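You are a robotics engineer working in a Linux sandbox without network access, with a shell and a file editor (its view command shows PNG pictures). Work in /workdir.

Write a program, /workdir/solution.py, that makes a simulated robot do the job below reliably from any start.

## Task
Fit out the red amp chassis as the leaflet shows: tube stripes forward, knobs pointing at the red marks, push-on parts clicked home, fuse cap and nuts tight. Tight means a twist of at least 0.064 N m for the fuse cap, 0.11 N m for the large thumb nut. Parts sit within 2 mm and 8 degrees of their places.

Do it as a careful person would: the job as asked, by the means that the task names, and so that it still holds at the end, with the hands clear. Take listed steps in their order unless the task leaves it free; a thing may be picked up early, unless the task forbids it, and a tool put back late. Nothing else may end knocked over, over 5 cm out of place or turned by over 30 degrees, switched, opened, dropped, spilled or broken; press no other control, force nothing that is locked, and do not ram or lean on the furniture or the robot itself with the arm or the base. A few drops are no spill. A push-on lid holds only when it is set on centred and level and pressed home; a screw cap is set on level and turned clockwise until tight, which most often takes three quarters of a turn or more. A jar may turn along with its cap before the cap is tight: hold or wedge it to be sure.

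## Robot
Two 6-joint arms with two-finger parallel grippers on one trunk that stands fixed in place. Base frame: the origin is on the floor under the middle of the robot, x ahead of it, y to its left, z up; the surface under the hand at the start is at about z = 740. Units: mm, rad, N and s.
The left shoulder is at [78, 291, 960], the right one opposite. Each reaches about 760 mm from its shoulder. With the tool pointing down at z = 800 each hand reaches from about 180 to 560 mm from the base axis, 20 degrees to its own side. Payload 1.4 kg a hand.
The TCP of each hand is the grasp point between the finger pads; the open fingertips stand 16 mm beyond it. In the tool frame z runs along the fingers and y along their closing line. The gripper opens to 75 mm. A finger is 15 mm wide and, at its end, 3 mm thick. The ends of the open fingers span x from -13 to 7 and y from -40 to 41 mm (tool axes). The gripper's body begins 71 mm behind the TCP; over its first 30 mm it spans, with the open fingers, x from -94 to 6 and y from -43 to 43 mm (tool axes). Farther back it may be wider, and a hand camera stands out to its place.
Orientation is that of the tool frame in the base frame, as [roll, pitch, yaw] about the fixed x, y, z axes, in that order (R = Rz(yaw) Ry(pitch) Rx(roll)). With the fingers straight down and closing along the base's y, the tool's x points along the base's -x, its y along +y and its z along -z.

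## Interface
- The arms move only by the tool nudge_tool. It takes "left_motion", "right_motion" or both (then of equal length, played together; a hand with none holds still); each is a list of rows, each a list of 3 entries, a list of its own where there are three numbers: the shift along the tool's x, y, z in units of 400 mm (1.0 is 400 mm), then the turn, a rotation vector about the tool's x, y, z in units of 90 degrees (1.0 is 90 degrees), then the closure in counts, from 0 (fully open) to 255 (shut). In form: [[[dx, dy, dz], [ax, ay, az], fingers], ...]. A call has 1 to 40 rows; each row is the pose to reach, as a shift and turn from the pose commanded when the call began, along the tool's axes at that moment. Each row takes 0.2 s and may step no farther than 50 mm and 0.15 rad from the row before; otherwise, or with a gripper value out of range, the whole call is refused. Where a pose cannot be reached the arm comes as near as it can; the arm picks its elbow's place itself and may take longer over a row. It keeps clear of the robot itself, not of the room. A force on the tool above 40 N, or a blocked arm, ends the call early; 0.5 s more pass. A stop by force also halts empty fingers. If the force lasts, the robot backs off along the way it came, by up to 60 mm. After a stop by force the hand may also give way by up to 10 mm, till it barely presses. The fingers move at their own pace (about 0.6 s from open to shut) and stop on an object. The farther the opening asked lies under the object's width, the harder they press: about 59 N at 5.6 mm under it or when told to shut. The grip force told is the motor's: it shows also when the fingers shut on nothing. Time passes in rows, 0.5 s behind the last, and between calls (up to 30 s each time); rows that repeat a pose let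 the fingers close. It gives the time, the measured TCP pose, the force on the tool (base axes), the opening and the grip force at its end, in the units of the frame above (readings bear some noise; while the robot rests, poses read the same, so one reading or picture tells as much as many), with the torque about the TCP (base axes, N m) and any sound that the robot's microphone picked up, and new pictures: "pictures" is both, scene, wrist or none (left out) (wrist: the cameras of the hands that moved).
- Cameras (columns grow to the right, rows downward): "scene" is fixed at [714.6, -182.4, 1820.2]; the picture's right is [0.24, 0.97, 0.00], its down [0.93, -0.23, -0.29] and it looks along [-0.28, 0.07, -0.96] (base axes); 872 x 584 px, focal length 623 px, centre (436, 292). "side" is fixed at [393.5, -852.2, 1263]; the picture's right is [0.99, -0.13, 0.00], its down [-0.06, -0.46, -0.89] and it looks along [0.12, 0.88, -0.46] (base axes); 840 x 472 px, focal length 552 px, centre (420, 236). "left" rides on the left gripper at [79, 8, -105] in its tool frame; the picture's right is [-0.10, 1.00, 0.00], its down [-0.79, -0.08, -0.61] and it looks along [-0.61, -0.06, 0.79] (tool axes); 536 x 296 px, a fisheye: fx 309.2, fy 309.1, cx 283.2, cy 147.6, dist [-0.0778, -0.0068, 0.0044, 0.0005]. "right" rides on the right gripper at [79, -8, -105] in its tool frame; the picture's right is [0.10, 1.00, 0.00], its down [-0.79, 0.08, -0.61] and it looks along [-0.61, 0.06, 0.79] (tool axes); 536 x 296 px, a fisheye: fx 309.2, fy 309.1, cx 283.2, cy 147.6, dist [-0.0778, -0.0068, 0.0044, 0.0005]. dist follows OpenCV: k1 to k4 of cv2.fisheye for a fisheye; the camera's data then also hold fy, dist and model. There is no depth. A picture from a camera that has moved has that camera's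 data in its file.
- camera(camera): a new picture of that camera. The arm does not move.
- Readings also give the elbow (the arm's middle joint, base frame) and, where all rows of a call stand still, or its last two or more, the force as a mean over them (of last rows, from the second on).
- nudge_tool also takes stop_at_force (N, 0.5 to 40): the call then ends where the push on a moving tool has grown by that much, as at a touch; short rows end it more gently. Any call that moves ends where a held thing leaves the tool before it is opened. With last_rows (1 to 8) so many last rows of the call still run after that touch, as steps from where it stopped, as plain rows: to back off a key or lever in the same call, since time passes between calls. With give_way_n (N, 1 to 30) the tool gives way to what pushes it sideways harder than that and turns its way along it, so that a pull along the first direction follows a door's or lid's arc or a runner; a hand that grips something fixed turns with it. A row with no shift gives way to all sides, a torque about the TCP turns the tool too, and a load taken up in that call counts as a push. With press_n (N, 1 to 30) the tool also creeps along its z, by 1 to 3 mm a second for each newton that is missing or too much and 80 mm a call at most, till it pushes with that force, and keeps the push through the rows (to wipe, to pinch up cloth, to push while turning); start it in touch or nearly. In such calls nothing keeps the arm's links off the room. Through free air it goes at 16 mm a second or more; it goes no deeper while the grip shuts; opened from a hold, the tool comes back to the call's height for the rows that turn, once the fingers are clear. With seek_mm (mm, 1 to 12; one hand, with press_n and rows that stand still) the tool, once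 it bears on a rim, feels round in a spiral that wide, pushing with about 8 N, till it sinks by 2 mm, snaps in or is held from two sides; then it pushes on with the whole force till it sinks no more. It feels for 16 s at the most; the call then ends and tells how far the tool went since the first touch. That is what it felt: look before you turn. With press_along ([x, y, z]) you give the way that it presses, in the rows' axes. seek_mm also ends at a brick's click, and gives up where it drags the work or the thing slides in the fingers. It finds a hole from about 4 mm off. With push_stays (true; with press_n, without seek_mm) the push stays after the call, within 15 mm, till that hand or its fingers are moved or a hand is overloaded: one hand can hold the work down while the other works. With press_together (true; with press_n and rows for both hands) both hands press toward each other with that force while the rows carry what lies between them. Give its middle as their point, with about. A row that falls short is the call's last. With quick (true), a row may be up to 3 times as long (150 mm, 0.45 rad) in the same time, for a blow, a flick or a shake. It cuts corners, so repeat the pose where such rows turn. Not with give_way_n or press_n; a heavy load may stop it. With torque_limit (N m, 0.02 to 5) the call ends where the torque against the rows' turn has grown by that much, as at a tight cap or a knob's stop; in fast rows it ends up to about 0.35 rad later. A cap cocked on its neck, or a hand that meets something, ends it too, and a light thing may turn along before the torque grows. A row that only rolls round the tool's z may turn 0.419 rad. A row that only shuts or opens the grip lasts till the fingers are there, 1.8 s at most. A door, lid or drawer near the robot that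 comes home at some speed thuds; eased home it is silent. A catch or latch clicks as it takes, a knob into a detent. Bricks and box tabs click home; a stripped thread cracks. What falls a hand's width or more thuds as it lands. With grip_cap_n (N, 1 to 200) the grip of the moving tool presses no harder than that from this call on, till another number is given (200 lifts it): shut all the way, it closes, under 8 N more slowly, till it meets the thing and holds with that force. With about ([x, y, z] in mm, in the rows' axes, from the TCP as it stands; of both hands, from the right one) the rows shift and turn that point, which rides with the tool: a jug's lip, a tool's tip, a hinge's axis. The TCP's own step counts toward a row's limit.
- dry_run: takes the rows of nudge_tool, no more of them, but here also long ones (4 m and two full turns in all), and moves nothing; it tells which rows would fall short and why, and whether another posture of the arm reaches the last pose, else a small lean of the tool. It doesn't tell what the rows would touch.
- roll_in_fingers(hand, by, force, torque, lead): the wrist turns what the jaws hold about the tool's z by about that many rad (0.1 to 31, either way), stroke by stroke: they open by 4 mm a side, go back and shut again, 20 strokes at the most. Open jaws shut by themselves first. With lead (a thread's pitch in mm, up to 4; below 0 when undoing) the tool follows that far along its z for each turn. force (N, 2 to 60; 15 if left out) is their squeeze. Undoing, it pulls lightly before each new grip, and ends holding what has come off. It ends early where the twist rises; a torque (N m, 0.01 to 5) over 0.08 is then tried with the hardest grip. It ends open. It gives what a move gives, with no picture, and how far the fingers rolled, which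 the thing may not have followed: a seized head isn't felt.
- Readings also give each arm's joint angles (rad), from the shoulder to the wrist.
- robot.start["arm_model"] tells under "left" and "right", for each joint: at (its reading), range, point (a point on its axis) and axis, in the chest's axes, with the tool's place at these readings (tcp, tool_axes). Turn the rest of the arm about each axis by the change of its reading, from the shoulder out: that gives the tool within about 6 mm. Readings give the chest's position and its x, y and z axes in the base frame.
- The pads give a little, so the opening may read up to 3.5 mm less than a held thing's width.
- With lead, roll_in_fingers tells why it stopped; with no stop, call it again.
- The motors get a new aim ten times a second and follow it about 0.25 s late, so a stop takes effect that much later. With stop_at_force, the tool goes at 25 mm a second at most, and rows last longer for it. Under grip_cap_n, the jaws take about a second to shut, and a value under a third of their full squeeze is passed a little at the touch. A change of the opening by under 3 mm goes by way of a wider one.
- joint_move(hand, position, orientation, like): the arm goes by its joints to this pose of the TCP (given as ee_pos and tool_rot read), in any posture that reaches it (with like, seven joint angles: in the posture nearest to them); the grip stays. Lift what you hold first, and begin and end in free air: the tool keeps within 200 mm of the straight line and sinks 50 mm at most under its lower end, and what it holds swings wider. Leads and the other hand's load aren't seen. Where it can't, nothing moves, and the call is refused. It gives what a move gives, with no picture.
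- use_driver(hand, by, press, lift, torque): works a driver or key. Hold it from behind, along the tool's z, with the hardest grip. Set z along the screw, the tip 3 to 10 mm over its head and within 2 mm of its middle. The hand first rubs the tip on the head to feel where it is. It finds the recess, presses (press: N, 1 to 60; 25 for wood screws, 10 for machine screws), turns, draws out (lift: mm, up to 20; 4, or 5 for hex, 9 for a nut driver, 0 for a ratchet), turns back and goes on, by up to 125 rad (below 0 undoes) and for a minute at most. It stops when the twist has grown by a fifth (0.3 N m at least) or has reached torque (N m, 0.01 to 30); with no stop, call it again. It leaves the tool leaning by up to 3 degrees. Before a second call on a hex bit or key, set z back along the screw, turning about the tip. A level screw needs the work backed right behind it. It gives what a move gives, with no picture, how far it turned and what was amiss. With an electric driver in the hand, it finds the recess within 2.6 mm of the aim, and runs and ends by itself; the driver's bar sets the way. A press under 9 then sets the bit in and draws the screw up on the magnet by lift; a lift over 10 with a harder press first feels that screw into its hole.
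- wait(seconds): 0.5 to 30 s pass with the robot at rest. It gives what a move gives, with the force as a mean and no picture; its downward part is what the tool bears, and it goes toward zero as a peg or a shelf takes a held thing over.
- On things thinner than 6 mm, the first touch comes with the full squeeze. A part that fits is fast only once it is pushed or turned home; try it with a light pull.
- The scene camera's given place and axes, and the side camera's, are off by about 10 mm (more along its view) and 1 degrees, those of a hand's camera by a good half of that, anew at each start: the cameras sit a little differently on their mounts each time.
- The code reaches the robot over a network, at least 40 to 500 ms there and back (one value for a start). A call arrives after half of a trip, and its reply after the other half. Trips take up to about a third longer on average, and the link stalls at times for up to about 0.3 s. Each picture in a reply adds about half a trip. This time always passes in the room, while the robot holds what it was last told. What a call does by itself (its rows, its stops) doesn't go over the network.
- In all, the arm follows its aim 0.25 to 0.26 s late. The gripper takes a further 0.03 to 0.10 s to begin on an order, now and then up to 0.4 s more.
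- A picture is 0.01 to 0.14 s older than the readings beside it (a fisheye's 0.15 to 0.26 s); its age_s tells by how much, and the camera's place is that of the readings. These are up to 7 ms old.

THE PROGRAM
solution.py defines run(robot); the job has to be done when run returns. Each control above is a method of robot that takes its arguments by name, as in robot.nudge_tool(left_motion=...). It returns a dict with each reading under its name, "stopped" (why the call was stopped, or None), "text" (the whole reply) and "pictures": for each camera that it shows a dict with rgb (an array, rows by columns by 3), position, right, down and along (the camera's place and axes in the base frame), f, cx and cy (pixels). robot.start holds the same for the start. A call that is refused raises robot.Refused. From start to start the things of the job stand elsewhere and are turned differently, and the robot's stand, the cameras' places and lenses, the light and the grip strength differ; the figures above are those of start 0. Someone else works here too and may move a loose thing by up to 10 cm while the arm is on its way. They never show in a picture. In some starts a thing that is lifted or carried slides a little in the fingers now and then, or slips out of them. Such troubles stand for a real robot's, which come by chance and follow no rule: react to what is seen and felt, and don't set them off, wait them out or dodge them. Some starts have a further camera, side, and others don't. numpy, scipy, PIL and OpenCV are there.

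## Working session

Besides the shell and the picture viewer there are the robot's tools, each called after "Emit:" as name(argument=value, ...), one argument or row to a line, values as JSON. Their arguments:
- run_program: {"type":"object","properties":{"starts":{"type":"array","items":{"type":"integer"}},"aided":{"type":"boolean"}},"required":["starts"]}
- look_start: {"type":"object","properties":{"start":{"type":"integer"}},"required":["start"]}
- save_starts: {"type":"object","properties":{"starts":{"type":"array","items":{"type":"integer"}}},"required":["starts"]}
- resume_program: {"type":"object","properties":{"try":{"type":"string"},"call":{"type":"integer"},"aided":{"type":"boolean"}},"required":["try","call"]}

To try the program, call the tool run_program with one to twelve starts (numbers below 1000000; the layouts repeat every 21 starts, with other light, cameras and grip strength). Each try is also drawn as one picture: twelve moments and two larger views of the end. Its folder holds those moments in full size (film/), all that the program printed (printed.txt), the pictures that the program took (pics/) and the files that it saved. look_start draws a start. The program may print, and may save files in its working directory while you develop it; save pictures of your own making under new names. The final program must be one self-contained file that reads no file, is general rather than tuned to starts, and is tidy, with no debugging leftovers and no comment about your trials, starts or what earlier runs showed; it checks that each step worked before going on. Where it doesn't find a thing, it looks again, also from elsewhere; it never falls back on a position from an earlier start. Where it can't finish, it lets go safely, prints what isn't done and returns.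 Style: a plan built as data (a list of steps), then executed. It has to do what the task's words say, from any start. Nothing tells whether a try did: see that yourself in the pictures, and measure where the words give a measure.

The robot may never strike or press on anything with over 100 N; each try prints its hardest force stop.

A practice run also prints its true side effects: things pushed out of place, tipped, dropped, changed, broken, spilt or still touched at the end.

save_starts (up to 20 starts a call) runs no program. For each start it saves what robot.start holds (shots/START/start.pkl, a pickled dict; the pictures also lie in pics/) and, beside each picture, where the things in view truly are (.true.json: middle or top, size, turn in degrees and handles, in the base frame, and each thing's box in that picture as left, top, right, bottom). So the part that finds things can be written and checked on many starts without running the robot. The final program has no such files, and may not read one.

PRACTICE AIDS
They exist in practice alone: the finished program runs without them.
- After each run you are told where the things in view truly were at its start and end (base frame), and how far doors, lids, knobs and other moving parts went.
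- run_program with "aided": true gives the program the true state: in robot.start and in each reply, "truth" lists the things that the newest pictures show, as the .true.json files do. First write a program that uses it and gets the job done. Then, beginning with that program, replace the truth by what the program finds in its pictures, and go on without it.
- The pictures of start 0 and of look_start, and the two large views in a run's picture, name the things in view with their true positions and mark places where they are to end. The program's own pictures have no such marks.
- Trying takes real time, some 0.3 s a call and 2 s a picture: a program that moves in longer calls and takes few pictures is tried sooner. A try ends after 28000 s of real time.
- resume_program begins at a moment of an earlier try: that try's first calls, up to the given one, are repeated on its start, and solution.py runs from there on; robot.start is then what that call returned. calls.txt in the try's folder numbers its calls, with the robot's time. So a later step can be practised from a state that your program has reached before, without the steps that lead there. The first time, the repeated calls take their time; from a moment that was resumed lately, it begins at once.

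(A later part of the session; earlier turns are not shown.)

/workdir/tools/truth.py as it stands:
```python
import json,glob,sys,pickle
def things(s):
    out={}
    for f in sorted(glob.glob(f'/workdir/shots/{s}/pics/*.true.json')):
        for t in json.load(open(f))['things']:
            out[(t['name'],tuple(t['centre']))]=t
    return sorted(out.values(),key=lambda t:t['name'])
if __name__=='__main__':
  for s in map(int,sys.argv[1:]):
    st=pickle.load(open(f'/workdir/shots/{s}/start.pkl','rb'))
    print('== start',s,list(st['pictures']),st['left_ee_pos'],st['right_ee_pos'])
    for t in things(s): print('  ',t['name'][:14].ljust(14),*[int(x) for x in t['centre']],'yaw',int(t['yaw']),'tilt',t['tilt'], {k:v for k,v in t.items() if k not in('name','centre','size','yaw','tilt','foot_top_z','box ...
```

```bash
cd /workdir; cat src/p2_pictures.py
```

```text
# ---------------------------------------------------------------- pictures and edge fitting

COLOURS = dict(red=(110, 35, 28), cream=(190, 175, 115), white=(205, 190, 150), board=(85, 88, 88),
               ring=(175, 115, 58), wood=(185, 150, 90), black=(25, 22, 18), mark=(190, 40, 25),
               ink=(90, 80, 55), shade=(60, 35, 22), bark=(110, 70, 32), hole=(45, 28, 15),
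               finger=(45, 42, 32), behind=(150, 130, 90), paper=(205, 185, 145))
POINT, TANGENT, INWARD, CONTRAST, WIDTH = slice(0, 3), slice(3, 6), slice(6, 9), slice(9, 12), 12


def tone(rgb):
    return np.log(np.asarray(rgb, np.float32) + 12)


def edges(points, tangent, inward, inside=None, outside=None, width=0):
    """Samples of a step between two colours (any two, if none is named) or, with a width, of a line."""
    points = np.atleast_2d(points)
    samples = np.zeros((len(points), 13))
    samples[:, POINT], samples[:, TANGENT], samples[:, INWARD], samples[:, WIDTH] = points, tangent, inward, width
    if inside:
        samples[:, CONTRAST] = tone(COLOURS[inside]) - tone(COLOURS[outside])
    return samples


def straight(start, end, inward, inside=None, outside=None, step=8, width=0):
    start, way = np.array(start, float), np.subtract(end, start)
    count = max(1, round(length(way) / step))
    return edges(start + (np.arange(count)[:, None] + .5) / count * way, unit(way), inward, inside, outside, width)


def spokes(count, first=0):
    angles = first + np.arange(count) * 2 * np.pi / count
    return np.c_[np.cos(angles), np.sin(angles), np.zeros(count)]


def circle(centre, radius, inside=None, outside=None, count=20):
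    out = spokes(count)
    return edges(centre + radius * out, np.cross([0, 0, 1], out), -out, inside, outside)


def sample(image, pixels):
    grid = pixels.reshape(-1, 2).astype(np.float32)
    grid = np.pad(grid, ((0, -len(grid) % 512), (0, 0))).reshape(-1, 512, 2)
    if not len(grid):
        return np.zeros(pixels.shape[:-1] + image.shape[2:], np.float32)
    values = cv2.remap(image, grid, None, cv2.INTER_LINEAR, borderMode=cv2.BORDER_REPLICATE)
    return values.reshape((-1,) + image.shape[2:])[:pixels.size // 2].reshape(pixels.shape[:-1] + image.shape[2:])


class Picture:
    """One picture, its lens and the present estimate of its camera's pose."""

    def __init__(self, data):
        self.rgb, self.focal, self.fisheye = data["rgb"], data["f"], list(data.get("dist", []))
        self.centre = np.array([data["cx"], data["cy"]])
        self.told = framed(np.transpose([data["right"], data["down"], data["along"]]), data["position"])
        self.size = np.array(self.rgb.shape[1::-1])
        self.sharp = cv2.GaussianBlur(tone(self.rgb), (0, 0), .6)
        self.soft = cv2.GaussianBlur(tone(self.rgb), (0, 0), 2)
        self.covered = np.zeros(self.rgb.shape[:2], np.uint8)
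        self.assume(self.told, spread(1, 12))

    def assume(self, pose, cov):
        self.pose, self.cov = self.guess, self.guess_cov = pose, cov

    def shrunk(self, factor):
        small = copy.copy(self)
        small.rgb, small.covered = (cv2.resize(image, None, fx=factor, fy=factor, interpolation=cv2.INTER_AREA)
                                    for image in (self.rgb, self.covered))
        small.focal, small.centre, small.size = self.focal * factor, (self.centre + .5) * factor - .5, np.array(small.rgb.shape[1::-1])
        small.sharp = cv2.GaussianBlur(tone(small.rgb), (0, 0), .5)
        return small

    def project(self, points):
        """The pixels of points given in the camera's frame."""
        if not self.fisheye:
            return points[..., :2] / np.maximum(points[..., 2:], 1) * self.focal + self.centre
        radius = np.hypot(points[..., 0], points[..., 1]) + 1e-9
        angle = np.arctan2(radius, points[..., 2])
        return points[..., :2] * (self.focal * angle * self.bending(angle) / radius)[..., None] + self.centre

    def bending(self, angle):
        return np.polyval([*self.fisheye[::-1], 1], np.minimum(angle ** 2, 2.5))

    def pixels(self, points):
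        return self.project((np.asarray(points, float) - self.pose[:3, 3]) @ self.pose[:3, :3])

    def rays(self, pixels):
        flat = (np.asarray(pixels, float) - self.centre) / self.focal
        radius = length(flat) + 1e-12
        angle = np.arctan(radius)
        if self.fisheye:
            for _ in range(8):
                angle = radius / self.bending(angle)
        rays = np.concatenate([flat * (np.sin(angle) / radius)[..., None], np.cos(angle)[..., None]], -1)
        return rays @ self.pose[:3, :3].T

    def hits(self, pixels, height):
        rays = self.rays(pixels)
        return self.pose[:3, 3] + rays * (height - self.pose[2, 3]) / np.minimum(rays[..., 2:], -1e-3)

    def shows(self, pixels):
        inside = ((pixels > 3) & (pixels < self.size - 4)).all(-1)
        index = np.clip(pixels, 0, self.size - 1).astype(int)
        return inside & (self.covered[index[..., 1], index[..., 0]] == 0)

    def trace(self, samples, seen):
        """For edge samples under the pose(s) seen from the camera: pixel, inward normal, pixels per mm."""
        here, ahead, inward = (self.project(carry(seen, samples[:, POINT] + step))
                               for step in (0, .2 * samples[:, TANGENT], .2 * samples[:, INWARD]))
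        normal = unit((ahead - here)[..., ::-1] * [-1, 1])
        scale = (normal * (inward - here)).sum(-1) * 5
        return here, normal * np.sign(scale)[..., None], np.abs(scale)

    def match(self, samples, seen, reach):
        """The likeliest edge within reach pixels across each sample: its pixel, normal and weight."""
        here, normal, scale = self.trace(samples, seen)
        steps = np.arange(-reach - 4, reach + 4.01, .5)
        profile = sample(self.sharp, here[:, None] + steps[:, None] * normal[:, None])
        size = length(samples[:, CONTRAST])[:, None]
        value = (profile * samples[:, None, CONTRAST]).sum(-1) / np.maximum(size, .01) ** 2
        narrow = value[:, 8:-8] - (value[:, 4:-12] + value[:, 12:-4]) / 2
        broad = (value[:, 7:-9] + value[:, 8:-8] + value[:, 9:-7]) / 3 - (value[:, :-16] + value[:, 16:]) / 2
        span = (samples[:, WIDTH] * scale)[:, None]
        response = np.select([size == 0, span == 0, span < 2.2],
                             [length(profile[:, 10:-6] - profile[:, 6:-10]), value[:, 10:-6] - value[:, 6:-10], narrow],
                             broad)
        steps, before, middle, after = steps[9:-9], response[:, :-2], response[:, 1:-1], response[:, 2:]
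        merit = np.where((middle >= before) & (middle > after),
                         np.minimum(middle, .5) * (1 - .5 * (steps / reach) ** 2), -1)
        best = np.arange(len(samples)), merit.argmax(1)
        before, middle, after = before[best], middle[best], after[best]
        offset = steps[best[1]] + np.clip(.25 * (before - after) / np.minimum(before - 2 * middle + after, -1e-6), -.5, .5)
        return here + offset[:, None] * normal, normal, np.where(merit[best] > .06, np.minimum(middle / .3, 1), 0)

    def agreement(self, samples, seen):
        """How well step edges fit under each of many poses, forgiving a few pixels."""
        here, normal, _ = self.trace(samples, seen)
        contrast = samples[:, CONTRAST] / (length(samples[:, CONTRAST])[:, None] ** 2 + 1e-9)
        step = sample(self.soft, here + 3 * normal) - sample(self.soft, here - 3 * normal)
        return (np.clip((step * contrast).sum(-1), 0, .7) * self.shows(here)).sum(-1)

    def evidence(self):
        """What this picture alone says of its camera: a pose and the information on it."""
        gain = np.linalg.inv(self.cov)
        information = gain - np.linalg.inv(self.guess_cov) + np.linalg.inv(spread(20, 100))
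        offset = np.linalg.solve(information, gain @ untwist(inverse(self.guess) @ self.pose))
        return self.guess @ twist(offset), information


@dataclass(eq=False)
class Body:
    """A rigid thing: its shape, its pose and the covariance of that pose in its own axes."""
    shape: object
    pose: np.ndarray
    cov: np.ndarray


def adjust(picture, bodies, reaches=(6, 4, 3, 2, 2), hidden=None):
    """Fit the camera and the bodies to the picture's edges. Gives (samples, samples that fit) per body."""
    members = [picture] + bodies
    priors = [picture.guess] + [body.pose for body in bodies]
    gains = [np.linalg.inv(cov) for cov in [picture.guess_cov] + [body.cov for body in bodies]]
    blocks = [slice(6 * k, 6 * k + 6) for k in range(len(members))]
    outlines = [None] * len(bodies)
    for stage, reach in enumerate(reaches):
        matches = []
        for k, body in enumerate(bodies):
            seen = inverse(picture.pose) @ body.pose
            if stage in (0, len(reaches) - 2):
                samples = body.shape.outline(inverse(seen)[:3, 3])
                here, _, scale = picture.trace(samples, seen)
                samples = samples[picture.shows(here) & (scale > .1) & (carry(seen, samples[:, POINT])[:, 2] > 20)]
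                if hidden:
                    samples = samples[~hidden(carry(body.pose, samples[:, POINT]), picture.pose[:3, 3], body)]
                outlines[k] = samples
            matches.append((outlines[k][:, POINT], *picture.match(outlines[k], seen, reach)))
        for _ in range(3):
            system, pull, counts = np.zeros((6 * len(members),) * 2), np.zeros(6 * len(members)), []
            for member, prior, gain, block in zip(members, priors, gains, blocks):
                system[block, block] = gain
                pull[block] = gain @ untwist(inverse(prior) @ member.pose)
            for body, (points, found, normal, weight), block in zip(bodies, matches, blocks[1:]):
                seen = inverse(picture.pose) @ body.pose
                local = carry(seen, points)
                misses = ((picture.project(local + np.eye(4, 3, -1)[:, None] * .01) - found) * normal).sum(-1)
                miss, slope = misses[0], (misses[1:] - misses[0]).T / .01
                rows = np.zeros((len(points), len(pull)))
                rows[:, :6] = -np.c_[np.cross(local, slope), slope]
                rows[:, block] = np.c_[np.cross(points, slope @ seen[:3, :3]), slope @ seen[:3, :3]]
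                trust = weight / (1 + (miss / (.25 * reach)) ** 2) / (.45 * reach) ** 2
                system += rows.T @ (rows * trust[:, None])
                pull += rows.T @ (trust * miss)
                counts.append((len(points), float((weight * (np.abs(miss) < 1)).sum())))
            change = -np.linalg.solve(system, pull)
            for member, block in zip(members, blocks):
                member.pose = member.pose @ twist(change[block])
    cov = np.linalg.inv(system)
    for member, block in zip(members, blocks):
        member.cov = cov[block, block]
    return counts


def grid(*axes):
    return np.stack(np.meshgrid(*axes, indexing="ij"), -1).reshape(-1, len(axes))


def aim_roughly(picture, bodies, swing, roll):
    """Turn the camera's estimate by up to swing and roll degrees to where the bodies' edges fit best."""
    steps = np.arange(-swing * DEG, swing * DEG, 4 / picture.focal)
    turns = twist(grid(steps, steps, np.arange(-roll, roll + .1, 1.5) * DEG, [0], [0], [0]))
    score = np.zeros(len(turns))
    for body in bodies:
        seen = inverse(picture.pose) @ body.pose
        samples = body.shape.outline(inverse(seen)[:3, 3])
        samples = samples[(samples[:, WIDTH] == 0) & (carry(seen, samples[:, POINT])[:, 2] > 20)][::2]
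        for first in range(0, len(turns), 1000):
            score[first:first + 1000] += picture.agreement(samples, inverse(turns[first:first + 1000]) @ seen)
    picture.pose = picture.pose @ turns[score.argmax()]


def slide_roughly(pictures, body, reach, swing, step):
    """Slide a body by up to reach and turn it by up to swing degrees to where its edges fit best."""
    steps = np.arange(-(reach // step), reach // step + 1) * step
    x, y, yaw = grid(steps, steps, np.arange(-swing, swing + .1, 2) * DEG).T
    poses = shift(x, y) @ body.pose @ turn(Z, yaw)
    score = np.zeros(len(poses))
    for picture in pictures:
        samples = body.shape.outline(carry(inverse(body.pose), [picture.pose[:3, 3]])[0])
        samples = samples[samples[:, WIDTH] == 0]
        samples = samples[::len(samples) // 80 + 1]
        for first in range(0, len(poses), 1000):
            score[first:first + 1000] += picture.agreement(samples, inverse(picture.pose) @ poses[first:first + 1000])
    body.pose = poses[score.argmax()]
```

```bash
cd /workdir; cat dev/xb.py; echo ------; cat dev/xa.py; echo ------; cat dev/mock.py; echo -----; cat tools/ed.py
```

```text
# ---- aided experiment helpers
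import os, pickle, time
np.set_printoptions(suppress=True, precision=1, linewidth=200)
NAMES={'small pre':PREAMP,'black power':POWER,'brown rect':RECTIFIER,'tube shield':SHIELD,'pointer':KNOB,'ceramic':FUSE,'green pilot':JEWEL,'fuse cap':CAP,'large thumb':NUT,'tube guard':GUARD}
def kind_of(name): return next((v for k,v in NAMES.items() if name.startswith(k)),None)
def startno(): return int(re.search(r'start(\d+)',os.getcwd()).group(1))
class Logged:
    """robot wrapper that keeps every picture with the readings and the truth"""
    def __init__(s,robot):
        s.r=robot; s.start=robot.start; s.Refused=robot.Refused; s.log=[]; s.last=robot.start; s.tag=''; s.truth=robot.start.get('truth'); s.n=0
        s.c=np.r_[[t for t in s.truth if t['name']=='tube guard'][0]['centre'][:2],0]+(167,0,0) if s.truth and any(t['name']=='tube guard' for t in s.truth) else np.zeros(3)
    def __getattr__(s,name):
        def call(**k):
            r=getattr(s.r,name)(**k); s.n+=1
            if name=='camera':
                pic=dict(r['pictures'][k['camera']]); s.truth=r.get('truth'); s.log.append(dict(cam=k['camera'],tag=s.tag,pic=pic,n=s.n,c=s.c,read={a:b for a,b in s.last.items() if a not in('pictures','text','truth','arm_model')},truth=s.truth))
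            elif name!='dry_run': s.last=r
            return r
        return call
    def save(s): pickle.dump(s.log,open('log.pkl','wb'))
_look,_overview,_mount=Lookout.look,Lookout.overview,Arm.find_mount
def look(s,arm,*a,**k):
    p=_look(s,arm,*a,**k); p.i=len(s.robot.log)-1
    s.robot.log[-1].update(M=p.pose,cov=p.cov,mount=arm.mount,held=arm.held,kind=arm.part and arm.part.shape.name,chassis=s.world.chassis.pose,easel=s.world.easel.pose,base=s.world.base,errors=arm.errors,
        parts=[(b.shape.name,b.pose,b.fitted) for b in s.world.parts]); return p
def overview(s,*a,**k):
    p=_overview(s,*a,**k); p.i=len(s.robot.log)-1; s.robot.log[-1].update(M=p.pose,cov=p.cov,chassis=s.world.chassis.pose); return p
Lookout.look,Lookout.overview=look,overview
def tpose(t,c):
    k=kind_of(t['name']); return shift(*(np.array(t['centre'])-c))@turn(Z,(t['yaw']+90)*DEG)@turn(Y,t['tilt']*DEG*(t['tilt']>4))@shift(z=-k.height/2)
------
# ---- aided experiment helpers
import os, pickle, time
np.set_printoptions(suppress=True, precision=1, linewidth=200)
NAMES={'small pre':PREAMP,'black power':POWER,'brown rect':RECTIFIER,'tube shield':SHIELD,'pointer':KNOB,'ceramic':FUSE,'green pilot':JEWEL,'fuse cap':CAP,'large thumb':NUT,'tube guard':GUARD}
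def kind_of(name): return next((v for k,v in NAMES.items() if name.startswith(k)),None)
def startno(): return int(re.search(r'start(\d+)',os.getcwd()).group(1))
class Logged:
    """robot wrapper that keeps every picture with the readings and the truth"""
    def __init__(s,robot): s.r=robot; s.start=robot.start; s.Refused=robot.Refused; s.log=[]; s.last=robot.start; s.tag=''; s.truth=robot.start.get('truth'); s.calls=[]
    def __getattr__(s,name):
        def call(**k):
            r=getattr(s.r,name)(**k)
            if name=='camera':
                s.truth=r.get('truth'); s.log.append(dict(cam=k['camera'],tag=s.tag,pic=r['pictures'][k['camera']],read={a:b for a,b in s.last.items() if a not in('pictures','text','truth')},truth=s.truth))
            elif name!='dry_run': s.last=r
            return r
        return call
def look_from(arm,target,dist,yaw,pitch):
    M=pointing((0,0,0),yaw*DEG,pitch*DEG); C=M@arm.mount
    return shift(*(np.array(target)-C[:3,3]-C[:3,Z]*dist+C[:3,Y]*dist*.15))@M
class Lab:
    def __init__(s,robot):
        s.robot=Logged(robot); s.world=w=World(); s.planner=Planner(w); T=robot.start['truth']
        s.c=np.r_[[t for t in T if t['name']=='tube guard'][0]['centre'][:2],0]+(167,0,0)
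        w.base=w.trunk.pose=shift(*-s.c); w.chassis.pose=shift(*(np.r_[T[0]['centre'][:2],0]-s.c)); w.chassis.cov=spread((1e-3,1e-3,.3),(.5,.5,1e-2))
        for t in T:
            if kind_of(t['name']): w.parts.append(Part(kind_of(t['name']),s.tpose(t),spread(1,1)))
        w.others.append(Body(Fixture(None,[box(230,400,-300,300,740,1050)]),np.eye(4),None))
        s.arms={h:Arm(s.robot,h,w) for h in SIDE}
    def tpose(s,t):
        k=kind_of(t['name']); return shift(*(np.array(t['centre'])-s.c))@turn(Z,(t['yaw']+90)*DEG)@turn(Y,t['tilt']*DEG*(t['tilt']>4))@shift(z=-k.height/2)
    def true(s,part):
        c=[t for t in s.robot.truth if kind_of(t['name']) is part.shape]
        return min(c,key=lambda t:length(s.tpose(t)[:3,3]-part.pose[:3,3])) if c else None
    def save(s): pickle.dump(s.robot.log,open('log.pkl','wb'))
    def go(s,arm,pose):
        arm.local=np.eye(4); arm.bias=np.zeros(6); q=arm.solve(pose) if pose.shape==(4,4) else pose
        if arm.leeway(q)<0: raise Trouble('unreachable')
        arm.follow(s.planner.route(arm,q))
    def park(s,arm): s.go(arm,np.array([arm.side*1.3,-.1,1.8,1.3,0,0]))
    def snap(s,arm,tag,rough=False,anchor=False):
        s.robot.tag=tag; p=arm.picture(); w=s.world
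        if arm.part: arm.part.pose=p.pose@inverse(arm.mount)@arm.held
        if rough: p.assume(p.pose,spread(3.5,15)); aim_roughly(p,[w.chassis,w.board],9,6)
        n=adjust(p,[w.chassis,w.board],(8,6,4,3,2,2) if rough else (5,4,3,2,2),w.hidden); good=sum(g for _,g in n)
        if good>(100 if rough else 40):
            arm.learn(p)
            if anchor: arm.anchor(p)
        s.robot.log[-1].update(M=p.pose,mount=arm.mount,n=n,c=s.c,held=arm.held,kind=arm.part and arm.part.shape.name,opening=arm.opening)
        return p,good
    def calib(s,arm):
        k=arm.side; arm.open_to(75)
        for i,(t,d,y,pi) in enumerate([((-50,90),320,0,10),((-50,60),290,-70,15),((-50,60),270,-30,30),((-40,200),300,40,10)]):
            try: s.go(arm,look_from(arm,(t[0],t[1]*k,807),d,y*k,pi))
            except Trouble as e: print('cal',e); continue
            if i==0: s.robot.tag='mount'; arm.find_mount()
            s.snap(arm,'cal',len(arm.sightings)<3)
    def begin(s,*hands):
        for a in s.arms.values(): a.synchronise()
        for a in s.arms.values(): s.park(a)
        for h in hands:
            s.calib(s.arms[h])
            if h!=hands[-1]: s.park(s.arms[h])
    def info(s,arm,tag):
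        r=arm.reading; P=(arm.pose()@arm.held) if arm.part else arm.pose()
        print(tag,'t%d'%r['time_s'],P[:3,3],'F',np.array(r[arm.hand+'_ft_force']),'o',arm.opening,*arm.sounds); arm.sounds.clear(); return P
    def show(s,arm,part,tag,anchor=True):
        p,good=s.snap(arm,tag,anchor=anchor); t=s.true(part)
        print(' ',len(s.robot.log)-1,tag,'fit%d'%good,'est',(arm.pose()@arm.held)[:3,3] if arm.part else '','true',t and (s.tpose(t)[:3,3],int(wrapped((t['yaw']+90)*DEG)/DEG),t['tilt']),*arm.sounds); arm.sounds.clear(); return t
    def pick(s,arm,part,move):
        M=part.pose@move.grasp; arm.open_to(move.width+FINGER_ROOM+2); pre=s.planner.standoff(arm,M,arm.opening)
        s.go(arm,pre); s.snap(arm,'pre '+part.shape.name,anchor=True); arm.slide(M); arm.settle(M,.7); G=arm.pose(); arm.shut(part.shape.squeeze)
        held=inverse(G)@part.pose; held[1,3]=0 if part.shape is not GUARD else (inverse(move.grasp))[1,3]; arm.part,arm.held=part,held
        print('picked',part.shape.name,'pitch%d'%(np.arccos(-M[2,2])/DEG),'o',arm.opening,'f',arm.reading[arm.hand+'_finger_force'],'off',(inverse(M)@G)[:3,3]); arm.slide(shift(z=30)@M)
    def release(s,arm,width):
        part=arm.part; part.pose=arm.pose()@arm.held; M=arm.pose(); arm.part=arm.held=None
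        arm.open_to(width+FINGER_ROOM); arm.slide(s.planner.standoff(arm,M,arm.opening))
    def bring(s,arm,part,goal,lift):
        for _ in range(4):
            m=s.planner.plan(arm,part,goal,lift); print('plan %.1f'%m.cost,m.final)
            if m.cost>=NEVER: raise Trouble('no plan')
            s.pick(arm,part,m); M=m.target@inverse(arm.held)
            if m.final: s.go(arm,shift(z=lift)@M); s.width=m.width; return m.target
            s.go(arm,shift(z=25)@M); arm.settle(shift(z=6)@M); arm.slide(shift(z=-3)@M,speed=3); s.release(arm,m.width)
            t=s.show(arm,part,'put'); part.pose=s.tpose(t)
    def nearest(s,kind,arm): return min((p for p in s.world.parts if p.shape is kind and not p.fitted and p.pose[2,2]>.99),key=lambda p:length(p.pose[:2,3]-arm.root()[:2,3]))
def spiral(radius,n=30,turns=3.75):
    t=np.linspace(0,1,n); return shift(radius*t*np.cos(t*turns*2*np.pi),radius*t*np.sin(t*turns*2*np.pi),0)
------
"""kinematics-only stand-in, to catch Python errors: python3 mock.py START"""
import sys,os,pickle,runpy,copy; sys.path.insert(0,'/workdir/dev'); sys.path.insert(0,'/workdir/tools')
from core import *
from truth import things
class Robot:
    class Refused(Exception): pass
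    def __init__(s,n):
        s.start=pickle.load(open(f'/workdir/shots/{n%21}/start.pkl','rb')); s.start['truth']=things(n%21); s.r={k:v for k,v in s.start.items() if k!='pictures'}; s.r['stopped']=None
        s.M={h:framed(Rotation.from_euler('xyz',s.r[h+'_tool_rot']).as_matrix(),s.r[h+'_ee_pos']) for h in SIDE}; s.n=0; s.seen=set()
    def nudge_tool(s,**k):
        for h in SIDE:
            rows=k.get(h+'_motion')
            if not rows: continue
            assert 1<=len(rows)<=40; P=np.eye(4)
            for d,a,g in rows:
                E=twist(np.r_[np.array(a)*np.pi/2,np.array(d)*400]); F=untwist(inverse(P)@E); P=E
                assert length(F[3:])<=50 and length(F[:3])<=.15 and 0<=g<=255,'row'
            s.M[h]=s.M[h]@E; s.r[h+'_ee_pos']=s.M[h][:3,3].tolist(); s.r[h+'_tool_rot']=Rotation.from_matrix(s.M[h][:3,:3]).as_euler('xyz').tolist(); s.r[h+'_opening']=75*(1-g/255); s.r['time_s']+=.7+.2*len(rows)
            if leeway(backward(shift(*-SHOULDER[h])@s.M[h]))<-.02: print('MOCK unreachable',h,s.M[h][:3,3].round())
        return dict(s.r)
    def wait(s,**k): return dict(s.r)
    joint_move=roll_in_fingers=wait
    def camera(s,camera):
        p=dict(s.start['pictures'][camera])
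        if camera in SIDE:
            C=s.M[camera]@CAMERA[camera]; p.update(position=C[:3,3],right=C[:3,0],down=C[:3,1],along=C[:3,2])
            if s.r[camera+'_opening']<70 or camera in s.seen: p['rgb']=p['rgb']*0+100
            s.seen.add(camera)
            s.n+=1
        return dict(pictures={camera:p},truth=s.start['truth'],text='',stopped=None)
n=int(sys.argv[1]); os.makedirs(f'/tmp/m_start{n}',exist_ok=True); os.chdir(f'/tmp/m_start{n}')
runpy.run_path('/workdir/solution.py')['run'](Robot(n))
-----
def sub(f,a,b,n=1):
    f=f if '/' in f else __import__('glob').glob(f'/workdir/src/{f}*.py')[0]
    s=open(f).read(); assert s.count(a)>=1,(f,a); open(f,'w').write(s.replace(a,b) if n==0 else s.replace(a,b,n))
def between(f,a,b,new):
    f=f if '/' in f else __import__('glob').glob(f'/workdir/src/{f}*.py')[0]
    s=open(f).read(); i=s.index(a); j=s.index(b,i) if b else len(s); open(f,'w').write(s[:i]+new+s[j:])
```

```bash
cd /workdir; cat dev/x10.py | cut -c1-260; echo -----; cat dev/x11.py | cut -c1-260; echo; cat dev/de.py | cut -c1-240; cat dev/t5.py | cut -c1-240
```

```text
def seat(L,arm,part,goal,top,lift=None):
    lift=lift or top+14; goal=L.bring(arm,part,goal,lift); H=goal@inverse(arm.held); up=lambda z: shift(z=z)@H
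    arm.settle(up(lift)); L.snap(arm,'hover',anchor=True); arm.settle(up(top+3)); arm.slide(up(top-4),speed=3)
    arm.send(arm.solve(np.concatenate([spiral(5),[np.eye(4)]])@up(top-4))); arm.slide(up(min(-2,top-4)),speed=3); return goal
def done(L,arm,part):
    L.release(arm,L.width); part.fitted=True; t=L.show(arm,part,'released')
    if t: part.pose=L.tpose(t)
def span(L,arm,part,goal):
    A=np.arange(-12,13)*15*DEG; c=L.planner.pose_costs(arm,goal@turn(Z,A)@inverse(arm.held),L.width,[part],5)<5.5
    lo=hi=12
    while lo>0 and c[lo-1]: lo-=1
    while hi<24 and c[hi+1]: hi+=1
    return A[lo],A[hi]
def tstate(L,arm,part,tag):
    L.robot.tag=tag; arm.picture(); t=L.true(part); r=arm.reading
    lag=untwist(inverse(arm.pose())@arm.pose_at(arm.aim))[2]/DEG
    print(tag,'z%.1f'%(arm.pose()@arm.held)[2,3],'true',t and (t['centre'][2],int(t['yaw']),t['tilt']),'lag%.1f'%lag,'T%.2f'%r[arm.hand+'_wrist_torque'][2],'f%.0f'%r[arm.hand+'_finger_force'],*arm.sounds); arm.sounds.clear()
def strokes(L,arm,part,goal,grips):
    lo,hi=span(L,arm,part,goal); print('span',int(lo/DEG),int(hi/DEG)); lo=max(lo,min(hi-120*DEG,-15*DEG)); hi=min(hi,lo+120*DEG); now=0
    for g in grips:
        z=(arm.pose()@arm.held)[2,3]-goal[2,3]; P=lambda a,dz: arm.solve(goal@shift(z=z+dz)@turn(Z,a)@inverse(arm.held))
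        if now: 
            arm.open_to(L.width+8); arm.send(P(np.linspace(now,hi,int((hi-now)/.13)+2),0)); arm.send(P(hi,0)+SHAKE_DECAY[:,None]*SHAKE*.7); now=hi
            z=(arm.pose()@arm.held)[2,3]-goal[2,3]
        arm.shut(g); A=np.linspace(now,lo,int((now-lo)/.12)+2); Q=P(A,-.5); arm.send(Q,np.array([arm.pressing(q,goal[:3,3],3) for q in Q])); now=lo; tstate(L,arm,part,' g%d'%g)
def rolled(L,arm,part,goal,torques):
    lo,hi=span(L,arm,part,goal); print('span',int(lo/DEG),int(hi/DEG)); mid=(lo+hi)/2; M=arm.pose()
    Q=arm.solve(goal@shift(z=(M@arm.held)[2,3]-goal[2,3])@turn(Z,np.linspace(0,-20*DEG,4))@inverse(arm.held)); arm.send(Q,arm.pressing(Q[-1],goal[:3,3],3)); tstate(L,arm,part,' pre')
    for T in torques:
        r=L.robot.roll_in_fingers(hand=arm.hand,by=6,force=15,torque=T,lead=1); arm.reading=r
        print([l for l in r['text'].split('\n') if not re.match('left|right|chest|time',l)]); tstate(L,arm,part,' roll %g'%T)
    arm.synchronise()
def tour(L):
    w=L.world
    for a in L.arms.values(): a.synchronise()
    for a in L.arms.values(): L.park(a)
    L.robot.tag='scene'; L.robot.camera(camera='scene'); L.robot.log[-1].update(c=L.c)
    rng=np.random.default_rng(startno())
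    for h,arm in L.arms.items():
        L.calib(arm); k=arm.side
        for t,d,y,pi in [((-130,200),260,0,-10),((-130,350),260,30,-10),((40,240),260,-20,18),((40,390),260,10,18)]:
            try: L.go(arm,look_from(arm,(t[0],t[1]*k,760),d,y*k,pi)); L.snap(arm,'survey')
            except Trouble as e: print('survey',t,e)
        for part in [p for p in w.parts if p.pose[1,3]*k>0]:
            c=carry(part.pose,[(0,0,part.shape.height/2)])[0]; n=0
            for _ in range(60):
                M=look_from(arm,c,rng.uniform(150,200),rng.uniform(-110,110),rng.uniform(-15,35))
                if arm.leeway(arm.solve(M))<.05 or w.solids().clearance(M[None],hand_balls(75,75))[0]<20: continue
                try: L.go(arm,M)
                except Trouble as e: continue
                L.snap(arm,'look '+part.shape.name); n+=1
                if n==2: break
        L.park(arm)
def run(robot):
    L=Lab(robot); n=startno()//21; at=lambda x,y,z: L.world.chassis.pose@shift(x,y,z)
    arm=L.arms['left' if n==8 else 'right']
    try:
        if n in(1,10,11): return tour(L)
        L.begin(arm.hand)
        if n in(2,3):
            part=L.nearest(FUSE,arm); seat(L,arm,part,at(-68,-136,805),19); done(L,arm,part)
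            part=L.nearest(CAP,arm); goal=seat(L,arm,part,at(-68,-136,819),18); tstate(L,arm,part,'on')
            strokes(L,arm,part,goal,[10]*9+[15,20,30,45,60]) if n==2 else rolled(L,arm,part,goal,[.075,.075,.1,.15,.3])
            done(L,arm,part)
        if n in(4,5):
            part=L.nearest(GUARD,arm); seat(L,arm,part,at(-10,-52.5,914.5),9.5); done(L,arm,part)
            part=L.nearest(NUT,arm); goal=seat(L,arm,part,at(-10,-153,927),6); tstate(L,arm,part,'on')
            strokes(L,arm,part,goal,[10]*12+[15,20,30,45,60]) if n==4 else rolled(L,arm,part,goal,[.075,.075,.13,.2,.4])
            done(L,arm,part)
        if n==6:
            part=L.nearest(JEWEL,arm); goal=seat(L,arm,part,at(-68,-76,810),6); tstate(L,arm,part,'on'); M=goal@inverse(arm.held); done(L,arm,part)
            arm.shut(20); M=shift(z=827.5+16-M[2,3])@M; arm.slide(shift(z=15)@M); arm.settle(shift(z=4)@M); arm.slide(shift(z=-1)@M,speed=2)
            for F in (2,4,8,12,16,22):
                arm.send([arm.aim]*2,arm.pressing(arm.aim,goal[:3,3],F)); L.info(arm,' F%d'%F)
            arm.slide(shift(z=30)@M); arm.open_to(40); L.show(arm,part,'after')
        if n==7:
            part=min((p for p in L.world.parts if p.shape is RECTIFIER),key=id); goal=seat(L,arm,part,at(-10,-103,806.5),15.5); L.show(arm,part,'in',False)
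            for F in (4,8,12):
                arm.send([arm.aim]*2,arm.pressing(arm.aim,goal[:3,3],F)); L.info(arm,' F%d'%F)
            arm.send([arm.solve(arm.pose())]*2); done(L,arm,part)
        if n==8:
            part=L.nearest(PREAMP,arm); goal=seat(L,arm,part,at(-10,138,810.5)@turn(Z,35*DEG),9); tstate(L,arm,part,'on')
            for a in (0,-8,-14,-18,-22,-26,-30,-35,-45,-55):
                q=arm.solve(goal@turn(Z,a*DEG)@inverse(arm.held)); arm.send([q]*3,arm.pressing(q,goal[:3,3],5)); tstate(L,arm,part,' a%d'%a)
            q=arm.solve(goal@turn(Z,-35*DEG)@inverse(arm.held))
            for F in (0,-3,-6,-10):
                arm.send([q]*3,arm.pressing(q,goal[:3,3],F)); tstate(L,arm,part,' F%d'%F)
            arm.send([q]*3,arm.pressing(q,goal[:3,3],5)); tstate(L,arm,part,' again'); done(L,arm,part)
    except Trouble as e: print('TROUBLE',e)
    finally: L.save()
-----
def run(robot):
    R=Logged(robot); L=Lookout(R); w=L.world; t0=time.process_time()
    try:
        R.tag='survey'; L.begin(); T={}
        for e in R.log:
            for t in e['truth']:
                if kind_of(t['name']): T[t['name'],tuple(t['centre'])]=t
        w.parts=[Part(kind_of(t['name']),tpose(t,R.c),spread(1,1)) for t in T.values()]
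        for arm in L.arms[::-1]:
            for part in w.parts:
                if part.pose[1,3]*arm.side>0 or (part.shape is GUARD and arm.side<0):
                    R.tag='close '+part.shape.name; P=[]
                    for _ in range(3 if part.shape.stripe else 2):
                        try: P.append(L.look_closely(arm,part,P)); R.log[-1].update(target=carry(part.pose,[part.shape.middle])[0])
                        except Trouble as e: print('T',part.shape.name,e)
            R.tag='further'; L.tour(arm,FURTHER_VIEWS)
    except Trouble as e: print('TROUBLE',e)
    finally: R.save(); print('cpu %.0f'%(time.process_time()-t0),[len(a.sightings) for a in L.arms],w.easel.pose[:2,3])

from dd import *
RUNS=sorted(glob.glob('/workdir/runs/01[123]_start*'),key=lambda r:int(r.split('start')[1])%21); RUNS={int(r.split('start')[1])%21:r.split('/')[-1] for r in RUNS}
def load2(run):
    P=load(RUNS.get(run,run)); P=[p for p in P if 'M' in p.e]
    C=pickle.load(open(f'/workdir/dev/cache/poses{run}.pkl','rb')) if run in RUNS else None
    for p in P:
        if C: p.e['M'],p.e['cov'],p.e['chassis'],p.e['mount']=C[p.i]
        p.pose=p.e['M']; p.assume(p.pose,p.e['cov'])
        if p.fisheye: cover(p)
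    w=World(); w.c=P[0].e['c']; e=[p.e for p in P if 'easel' in p.e][-1]; w.chassis.pose=e['chassis']; w.easel.pose=e['easel']; w.others=[w.easel]; w.base=w.trunk.pose=e['base']
    if not w.c.any(): w.c=np.r_[[t for p in P for t in p.e['truth'] if t['name']=='tube guard'][0]['centre'][:2],0]+(167,0,0)
    return w,P
from t2 import *
KN={k.name:k for k in ALL}
def one(n):
    w,P=load2(n); F=[Part(KN[k],p,None) for k,p,s in pickle.load(open(f'/tmp/found{n}.pkl','rb')) if s>12 or k=='fuse']; G={}; out=[]; ims=[]
    for p in P:
        if p.tag.startswith('close'): G.setdefault(tuple(p.e['target']),[]).append(p)
    for c,Q in G.items():
        k=KN[Q[0].tag[6:]]; c=np.array(c); C=[t for p in Q for t in p.e['truth'] if kind_of(t['name']) is k and length(np.array(t['centre'])-w.c-c)<25]
        if not C or max(length(np.array(t['centre'])-C[0]['centre']) for t in C)>2: continue
        t=C[0]; mid=lambda b: carry(b.pose,[b.shape.middle])[0]
        near=[b for b in F if length(mid(b)-c)<45]; w.parts=[b for b in F if b not in near and not (b.shape is GUARD and length(b.pose[:2,3]-(-167,0))>15)]
        if k is not GUARD and not any(b.shape is GUARD for b in w.parts): w.parts.append(Part(GUARD,shift(-167,0,761),None))
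        wanted=[b.shape for b in near]; wanted+=[k]*(k not in wanted); t0=time.process_time()
        S=[Scan(p,w,w.parts,c) for p in Q[:2]]; R=[(b.shape,b.pose,b.score) for b in find_parts(S,wanted,bench_tiles(c,32),near) if b.shape is k]
        if not R: out.append((n,k.name,0,None,t)); continue
        _,pose,sc=min(R,key=lambda r:length(carry(r[1],[k.middle])[0]-c)); part=Part(k,pose,None); w.parts.append(part); true=np.array(t['centre'])-w.c
        m=lambda: carry(part.pose,[k.middle+(2*(k is KNOB),0,0)])[0]; d0=m()-true; fits=refine(part,Q[:2],w); d=m()-true; odds=None
        if k.stripe or k is SHIELD: odds=np.array([mark_evidence(part,p,w) for p in Q])
        out.append((n,k.name,sc,dict(d0=d0,d=d,pose=part.pose,fits=fits,odds=odds,i=[p.i for p in Q],cams=[p.pose for p in Q],time=time.process_time()-t0),t))
    return out
if __name__=='__main__':
    from multiprocessing import Pool
    R=sum(Pool(2).map(one,range(21),1),[]); pickle.dump(R,open('/tmp/close.pkl','wb'))
```

View /workdir/start0/pics/000_side.png

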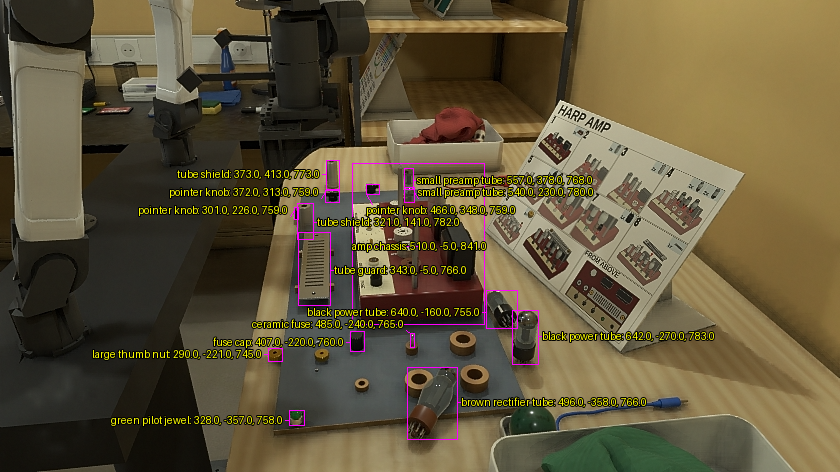

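```bash
cd /workdir; cat tools/lay.py | cut -c1-200; python3 tools/lay.py 2>&1 | cut -c1-420 | head -44; cat dev/dd.py | cut -c1-220 | head -30
```

```text
import sys; sys.path.insert(0,'/workdir/tools')
from truth import things
SH={'black power':'P','brown rect':'R','ceramic':'f','fuse cap':'C','green pilot':'J','large thumb':'N','pointer':'K','small pre':'p','tube shield':'S','amp ch':'CH','tube guard':'G'}
def short(n): return next((v for k,v in SH.items() if n.startswith(k)),n)
if __name__=='__main__':
  for s in (map(int,sys.argv[1:]) if len(sys.argv)>1 else range(21)):
    print(s,' '.join(f"{short(t['name'])}({t['centre'][0]},{t['centre'][1]},{t['centre'][2]-740}"+(f" t{t['tilt']}y{t['yaw']}" if t['tilt']>3 else '')+')' for t in things(s) if short(t['name']) not in
0 CH(510.0,-5.0,101.0) P(640.0,-160.0,15.0 t92y5.0) P(642.0,-270.0,43.0) R(496.0,-358.0,26.0 t78y144.0) C(407.0,-220.0,20.0) J(328.0,-357.0,18.0) N(290.0,-221.0,5.0) K(301.0,226.0,19.0) K(372.0,313.0,19.0) K(466.0,348.0,19.0) p(540.0,230.0,40.0) p(557.0,378.0,28.0) S(373.0,413.0,33.0) S(321.0,141.0,42.0)
1 CH(410.0,-105.0,101.0) P(511.0,-342.0,52.0) P(507.0,-423.0,52.0) R(341.0,-447.0,27.0 t87y68.0) C(290.0,-323.0,20.0) J(402.0,-492.0,9.0) N(237.0,-328.0,14.0) K(283.0,124.0,19.0) K(216.0,146.0,19.0) K(239.0,274.0,10.0) p(479.0,157.0,20.0 t90y-162.0) p(413.0,267.0,28.0) S(309.0,289.0,14.0 t90y-1.0) S(224.0,79.0,42.0)
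2 CH(510.0,-55.0,101.0) P(488.0,-321.0,24.0 t92y-91.0) P(604.0,-355.0,52.0) R(431.0,-403.0,26.0 t78y-180.0) C(410.0,-290.0,20.0) J(607.0,-272.0,18.0) N(331.0,-218.0,14.0) K(377.0,179.0,19.0) K(287.0,190.0,13.0 t29y173.0) K(418.0,267.0,19.0) p(504.0,217.0,37.0) p(546.0,281.0,37.0) S(338.0,101.0,42.0) S(408.0,323.0,33.0)
3 CH(408.0,27.0,101.0) P(535.0,-219.0,43.0) P(446.0,-391.0,19.0 t101y-56.0) R(411.0,-389.0,21.0 t100y0.0) C(349.0,-204.0,20.0) J(570.0,-329.0,8.0 t49y54.0) N(247.0,-150.0,14.0) K(251.0,171.0,19.0) K(314.0,254.0,19.0) K(246.0,290.0,19.0) p(435.0,254.0,26.0 t69y-172.0) p(421.0,342.0,37.0) S(518.0,228.0,42.0) S(338.0,329.0,42.0)
4 CH(410.0,45.0,101.0) P(460.0,-190.0,54.0) P(460.0,-265.0,54.0) R(396.0,-310.0,26.0 t82y125.0) C(331.0,-246.0,20.0) J(548.0,-157.0,9.0 t180y-13.0) N(210.0,-101.0,14.0) K(217.0,275.0,19.0) K(320.0,335.0,19.0) K(236.0,352.0,19.0) p(446.0,308.0,37.0) p(456.0,389.0,37.0) S(447.0,448.0,33.0) S(317.0,446.0,33.0)
5 CH(410.0,45.0,101.0) P(580.0,-181.0,15.0 t93y90.0) P(388.0,-224.0,24.0 t92y-130.0) R(350.0,-345.0,18.0 t87y117.0) C(312.0,-152.0,20.0) J(281.0,-111.0,18.0) N(238.0,-104.0,14.0) K(263.0,251.0,19.0) K(282.0,300.0,19.0) K(305.0,497.0,10.0) p(401.0,267.0,37.0) p(417.0,327.0,37.0) S(493.0,358.0,42.0) S(587.0,358.0,33.0)
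6 CH(460.0,-55.0,101.0) P(544.0,-282.0,52.0) P(562.0,-338.0,52.0) R(415.0,-404.0,27.0 t87y-102.0) C(391.0,-263.0,20.0) J(287.0,-350.0,18.0) N(265.0,-244.0,14.0) K(350.0,168.0,19.0) K(295.0,208.0,19.0) K(317.0,350.0,10.0) p(485.0,218.0,37.0) p(485.0,347.0,28.0) S(540.0,213.0,42.0) S(431.0,349.0,33.0)
7 CH(510.0,95.0,101.0) P(597.0,-164.0,52.0) P(642.0,-241.0,43.0) R(456.0,-324.0,18.0 t87y49.0) C(450.0,-129.0,20.0) J(411.0,-297.0,9.0) N(356.0,-88.0,14.0) K(278.0,300.0,10.0) K(362.0,324.0,19.0) K(276.0,369.0,11.0 t90y-100.0) p(516.0,333.0,37.0) p(536.0,452.0,37.0) S(654.0,292.0,14.0 t90y-119.0) S(433.0,495.0,33.0)
8 CH(560.0,-5.0,101.0) P(610.0,-240.0,54.0) P(661.0,-344.0,52.0) R(565.0,-366.0,26.0 t78y160.0) C(425.0,-276.0,20.0) J(686.0,-171.0,9.0) N(360.0,-169.0,14.0) K(366.0,215.0,19.0) K(509.0,262.0,19.0) K(420.0,373.0,11.0 t90y156.0) p(621.0,235.0,37.0) p(587.0,341.0,37.0) S(560.0,227.0,42.0) S(468.0,331.0,42.0)
9 CH(560.0,-5.0,101.0) P(693.0,-285.0,43.0) P(709.0,-324.0,16.0 t92y-109.0) R(511.0,-345.0,27.0 t87y57.0) C(437.0,-291.0,20.0) J(716.0,-298.0,8.0 t90y-25.0) N(417.0,-217.0,14.0) K(389.0,194.0,19.0) K(365.0,248.0,19.0) K(395.0,318.0,19.0) p(588.0,265.0,37.0) p(570.0,332.0,37.0) S(736.0,160.0,33.0) S(484.0,197.0,42.0)
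10 CH(510.0,-5.0,101.0) P(631.0,-276.0,43.0) P(644.0,-337.0,43.0) R(588.0,-438.0,18.0 t87y121.0) C(428.0,-201.0,20.0) J(524.0,-377.0,9.0 t137y88.0) N(388.0,-185.0,14.0) K(354.0,180.0,19.0) K(424.0,207.0,19.0) K(351.0,274.0,19.0) p(582.0,195.0,19.0 t90y47.0) p(524.0,260.0,37.0) S(402.0,314.0,42.0) S(586.0,329.0,42.0)
11 CH(560.0,45.0,101.0) P(549.0,-155.0,24.0 t92y-104.0) P(681.0,-239.0,43.0) R(462.0,-228.0,27.0 t87y47.0) C(412.0,-140.0,20.0) J(455.0,-149.0,18.0) N(372.0,-146.0,14.0) K(354.0,285.0,19.0) K(482.0,332.0,19.0) K(337.0,355.0,10.0) p(540.0,322.0,19.0 t90y113.0) p(586.0,421.0,28.0) S(388.0,362.0,42.0) S(631.0,319.0,42.0)
12 CH(510.0,45.0,101.0) P(650.0,-164.0,19.0 t101y107.0) P(504.0,-393.0,15.0 t93y88.0) R(441.0,-280.0,27.0 t86y175.0) C(397.0,-153.0,20.0) J(507.0,-420.0,8.0 t90y-32.0) N(334.0,-135.0,14.0) K(353.0,219.0,19.0) K(412.0,289.0,19.0) K(464.0,391.0,19.0) p(540.0,280.0,40.0) p(540.0,393.0,37.0) S(622.0,439.0,14.0 t90y-15.0) S(354.0,437.0,33.0)
13 CH(460.0,95.0,101.0) P(643.0,-162.0,15.0 t92y-167.0) P(498.0,-292.0,20.0 t101y174.0) R(372.0,-366.0,18.0 t87y-130.0) C(342.0,-115.0,20.0) J(260.0,-189.0,18.0) N(294.0,-126.0,14.0) K(217.0,276.0,9.0 t110y138.0) K(322.0,332.0,19.0) K(272.0,366.0,19.0) p(490.0,330.0,40.0) p(508.0,415.0,37.0) S(556.0,363.0,42.0) S(610.0,179.0,33.0)
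14 CH(560.0,95.0,101.0) P(701.0,-129.0,15.0 t92y-83.0) P(610.0,-215.0,54.0) R(421.0,-194.0,27.0 t87y22.0) C(471.0,-100.0,20.0) J(665.0,-206.0,18.0) N(384.0,-48.0,14.0) K(384.0,280.0,19.0) K(473.0,362.0,19.0) K(490.0,449.0,19.0) p(619.0,324.0,37.0) p(601.0,493.0,28.0) S(436.0,267.0,42.0) S(408.0,487.0,33.0)
15 CH(510.0,-5.0,101.0) P(599.0,-251.0,52.0) P(560.0,-315.0,54.0) R(460.0,-241.0,27.0 t87y19.0) C(419.0,-219.0,20.0) J(429.0,-385.0,9.0) N(280.0,-215.0,5.0) N(350.0,-265.0,14.0) K(382.0,173.0,19.0) K(282.0,212.0,10.0) K(312.0,303.0,19.0) p(517.0,221.0,37.0) p(512.0,314.0,37.0) S(462.0,397.0,33.0) S(341.0,393.0,14.0 t90y-23.0)
16 CH(510.0,45.0,101.0) P(652.0,-151.0,43.0) P(653.0,-242.0,43.0) R(519.0,-333.0,21.0 t102y20.0) C(453.0,-153.0,20.0) J(303.0,-273.0,18.0) N(366.0,-142.0,14.0) K(316.0,252.0,19.0) K(324.0,348.0,19.0) K(285.0,409.0,10.0) p(525.0,383.0,37.0) p(568.0,431.0,28.0) S(465.0,389.0,42.0) S(658.0,349.0,14.0 t90y-82.0)
17 CH(460.0,95.0,101.0) P(598.0,-195.0,43.0) P(472.0,-296.0,15.0 t92y131.0) R(439.0,-282.0,52.0) C(382.0,-159.0,20.0) J(401.0,-105.0,18.0) N(356.0,-104.0,14.0) K(407.0,293.0,19.0) K(216.0,325.0,9.0 t110y34.0) K(264.0,394.0,19.0) p(499.0,304.0,37.0) p(504.0,416.0,37.0) S(276.0,243.0,42.0) S(414.0,452.0,42.0)
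18 CH(510.0,-105.0,101.0) P(560.0,-340.0,54.0) P(572.0,-448.0,52.0) R(509.0,-464.0,27.0 t86y-98.0) C(444.0,-352.0,20.0) J(338.0,-400.0,18.0) N(323.0,-248.0,14.0) K(372.0,111.0,19.0) K(422.0,164.0,19.0) K(322.0,299.0,10.0) p(559.0,162.0,37.0) p(512.0,247.0,37.0) S(364.0,48.0,42.0) S(504.0,185.0,42.0)
19 CH(560.0,-5.0,101.0) P(652.0,-209.0,52.0) P(610.0,-315.0,54.0) R(513.0,-341.0,28.0 t86y-124.0) C(486.0,-245.0,20.0) J(439.0,-179.0,18.0) N(330.0,-189.0,5.0) K(383.0,194.0,19.0) K(472.0,218.0,19.0) K(356.0,290.0,19.0) p(563.0,275.0,37.0) p(609.0,352.0,37.0) S(713.0,256.0,14.0 t90y2.0) S(333.0,6.0,33.0)
20 CH(460.0,45.0,101.0) P(555.0,-162.0,52.0) P(510.0,-265.0,54.0) R(407.0,-290.0,27.0 t87y50.0) C(337.0,-232.0,20.0) J(605.0,-127.0,9.0) N(234.0,-145.0,5.0) K(377.0,275.0,19.0) K(332.0,300.0,19.0) K(265.0,342.0,19.0) p(516.0,293.0,37.0) p(528.0,332.0,37.0) S(388.0,361.0,42.0) S(468.0,449.0,33.0)
from dv import *
NAMES={'small pre':PREAMP,'black power':POWER,'brown rect':RECTIFIER,'tube shield':SHIELD,'pointer':KNOB,'ceramic':FUSE,'green pilot':JEWEL,'fuse cap':CAP,'large thumb':NUT,'tube guard':GUARD}
def kind_of(name): return next((v for k,v in NAMES.items() if name.startswith(k)),None)
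def load(run):
    L=pickle.load(open(f'/workdir/runs/{run}/log.pkl','rb')); out=[]
    for i,e in enumerate(L):
        p=Picture(e['pic']); p.e=e; p.i=i; p.tag=e['tag']
        if 'M' in e: p.assume(e['M'],spread(.25,1.2))
        out.append(p)
    return out
def alltruth(pics):
    T={}
    for p in pics:
        for t in p.e['truth']:
            if kind_of(t['name']) and not any(n==t['name'] and length(np.subtract(c,t['centre']))<5 for n,c in T): T[t['name'],tuple(t['centre'])]=t
    return list(T.values())
def patch(p,point,mm=70,px=280,label='',gain=1.3,dots=None):
    u=p.pixels(point); k=px/(mm*p.focal/length(point-p.pose[:3,3])); f=-1 if p.fisheye else 1
    A=np.array([[f*k,0,px/2-f*k*u[0]],[0,f*k,px/2-f*k*u[1]]])
    im=cv2.warpAffine(np.clip(p.rgb[:,:,::-1]*gain,0,255).astype(np.uint8),A,(px,px),flags=cv2.INTER_CUBIC)
    if dots is not None:
        for x in dots@A[:,:2].T+A[:,2]:
            if np.abs(x).max()<5000: cv2.circle(im,(int(x[0]*16),int(x[1]*16)),13,(0,255,0),-1,cv2.LINE_AA,4)
    cv2.putText(im,label,(2,11),0,.4,(0,255,255),1); return im
def world_of(P,standing=True):
    w=World(); e=next(p.e for p in P if 'c' in p.e); c=e['c']; w.c=c; w.base=w.trunk.pose=shift(*-c)
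    t=next(t for p in P for t in p.e['truth'] if t['name']=='amp chassis'); w.chassis.pose=shift(*(np.r_[t['centre'][:2],0]-c))@turn(Z,(t['yaw']+90)*DEG); w.chassis.cov=spread((1e-3,1e-3,.3),(.5,.5,1e-2))
    for t in alltruth(P):
        k=kind_of(t['name'])
        if standing and t['tilt']<3:
```

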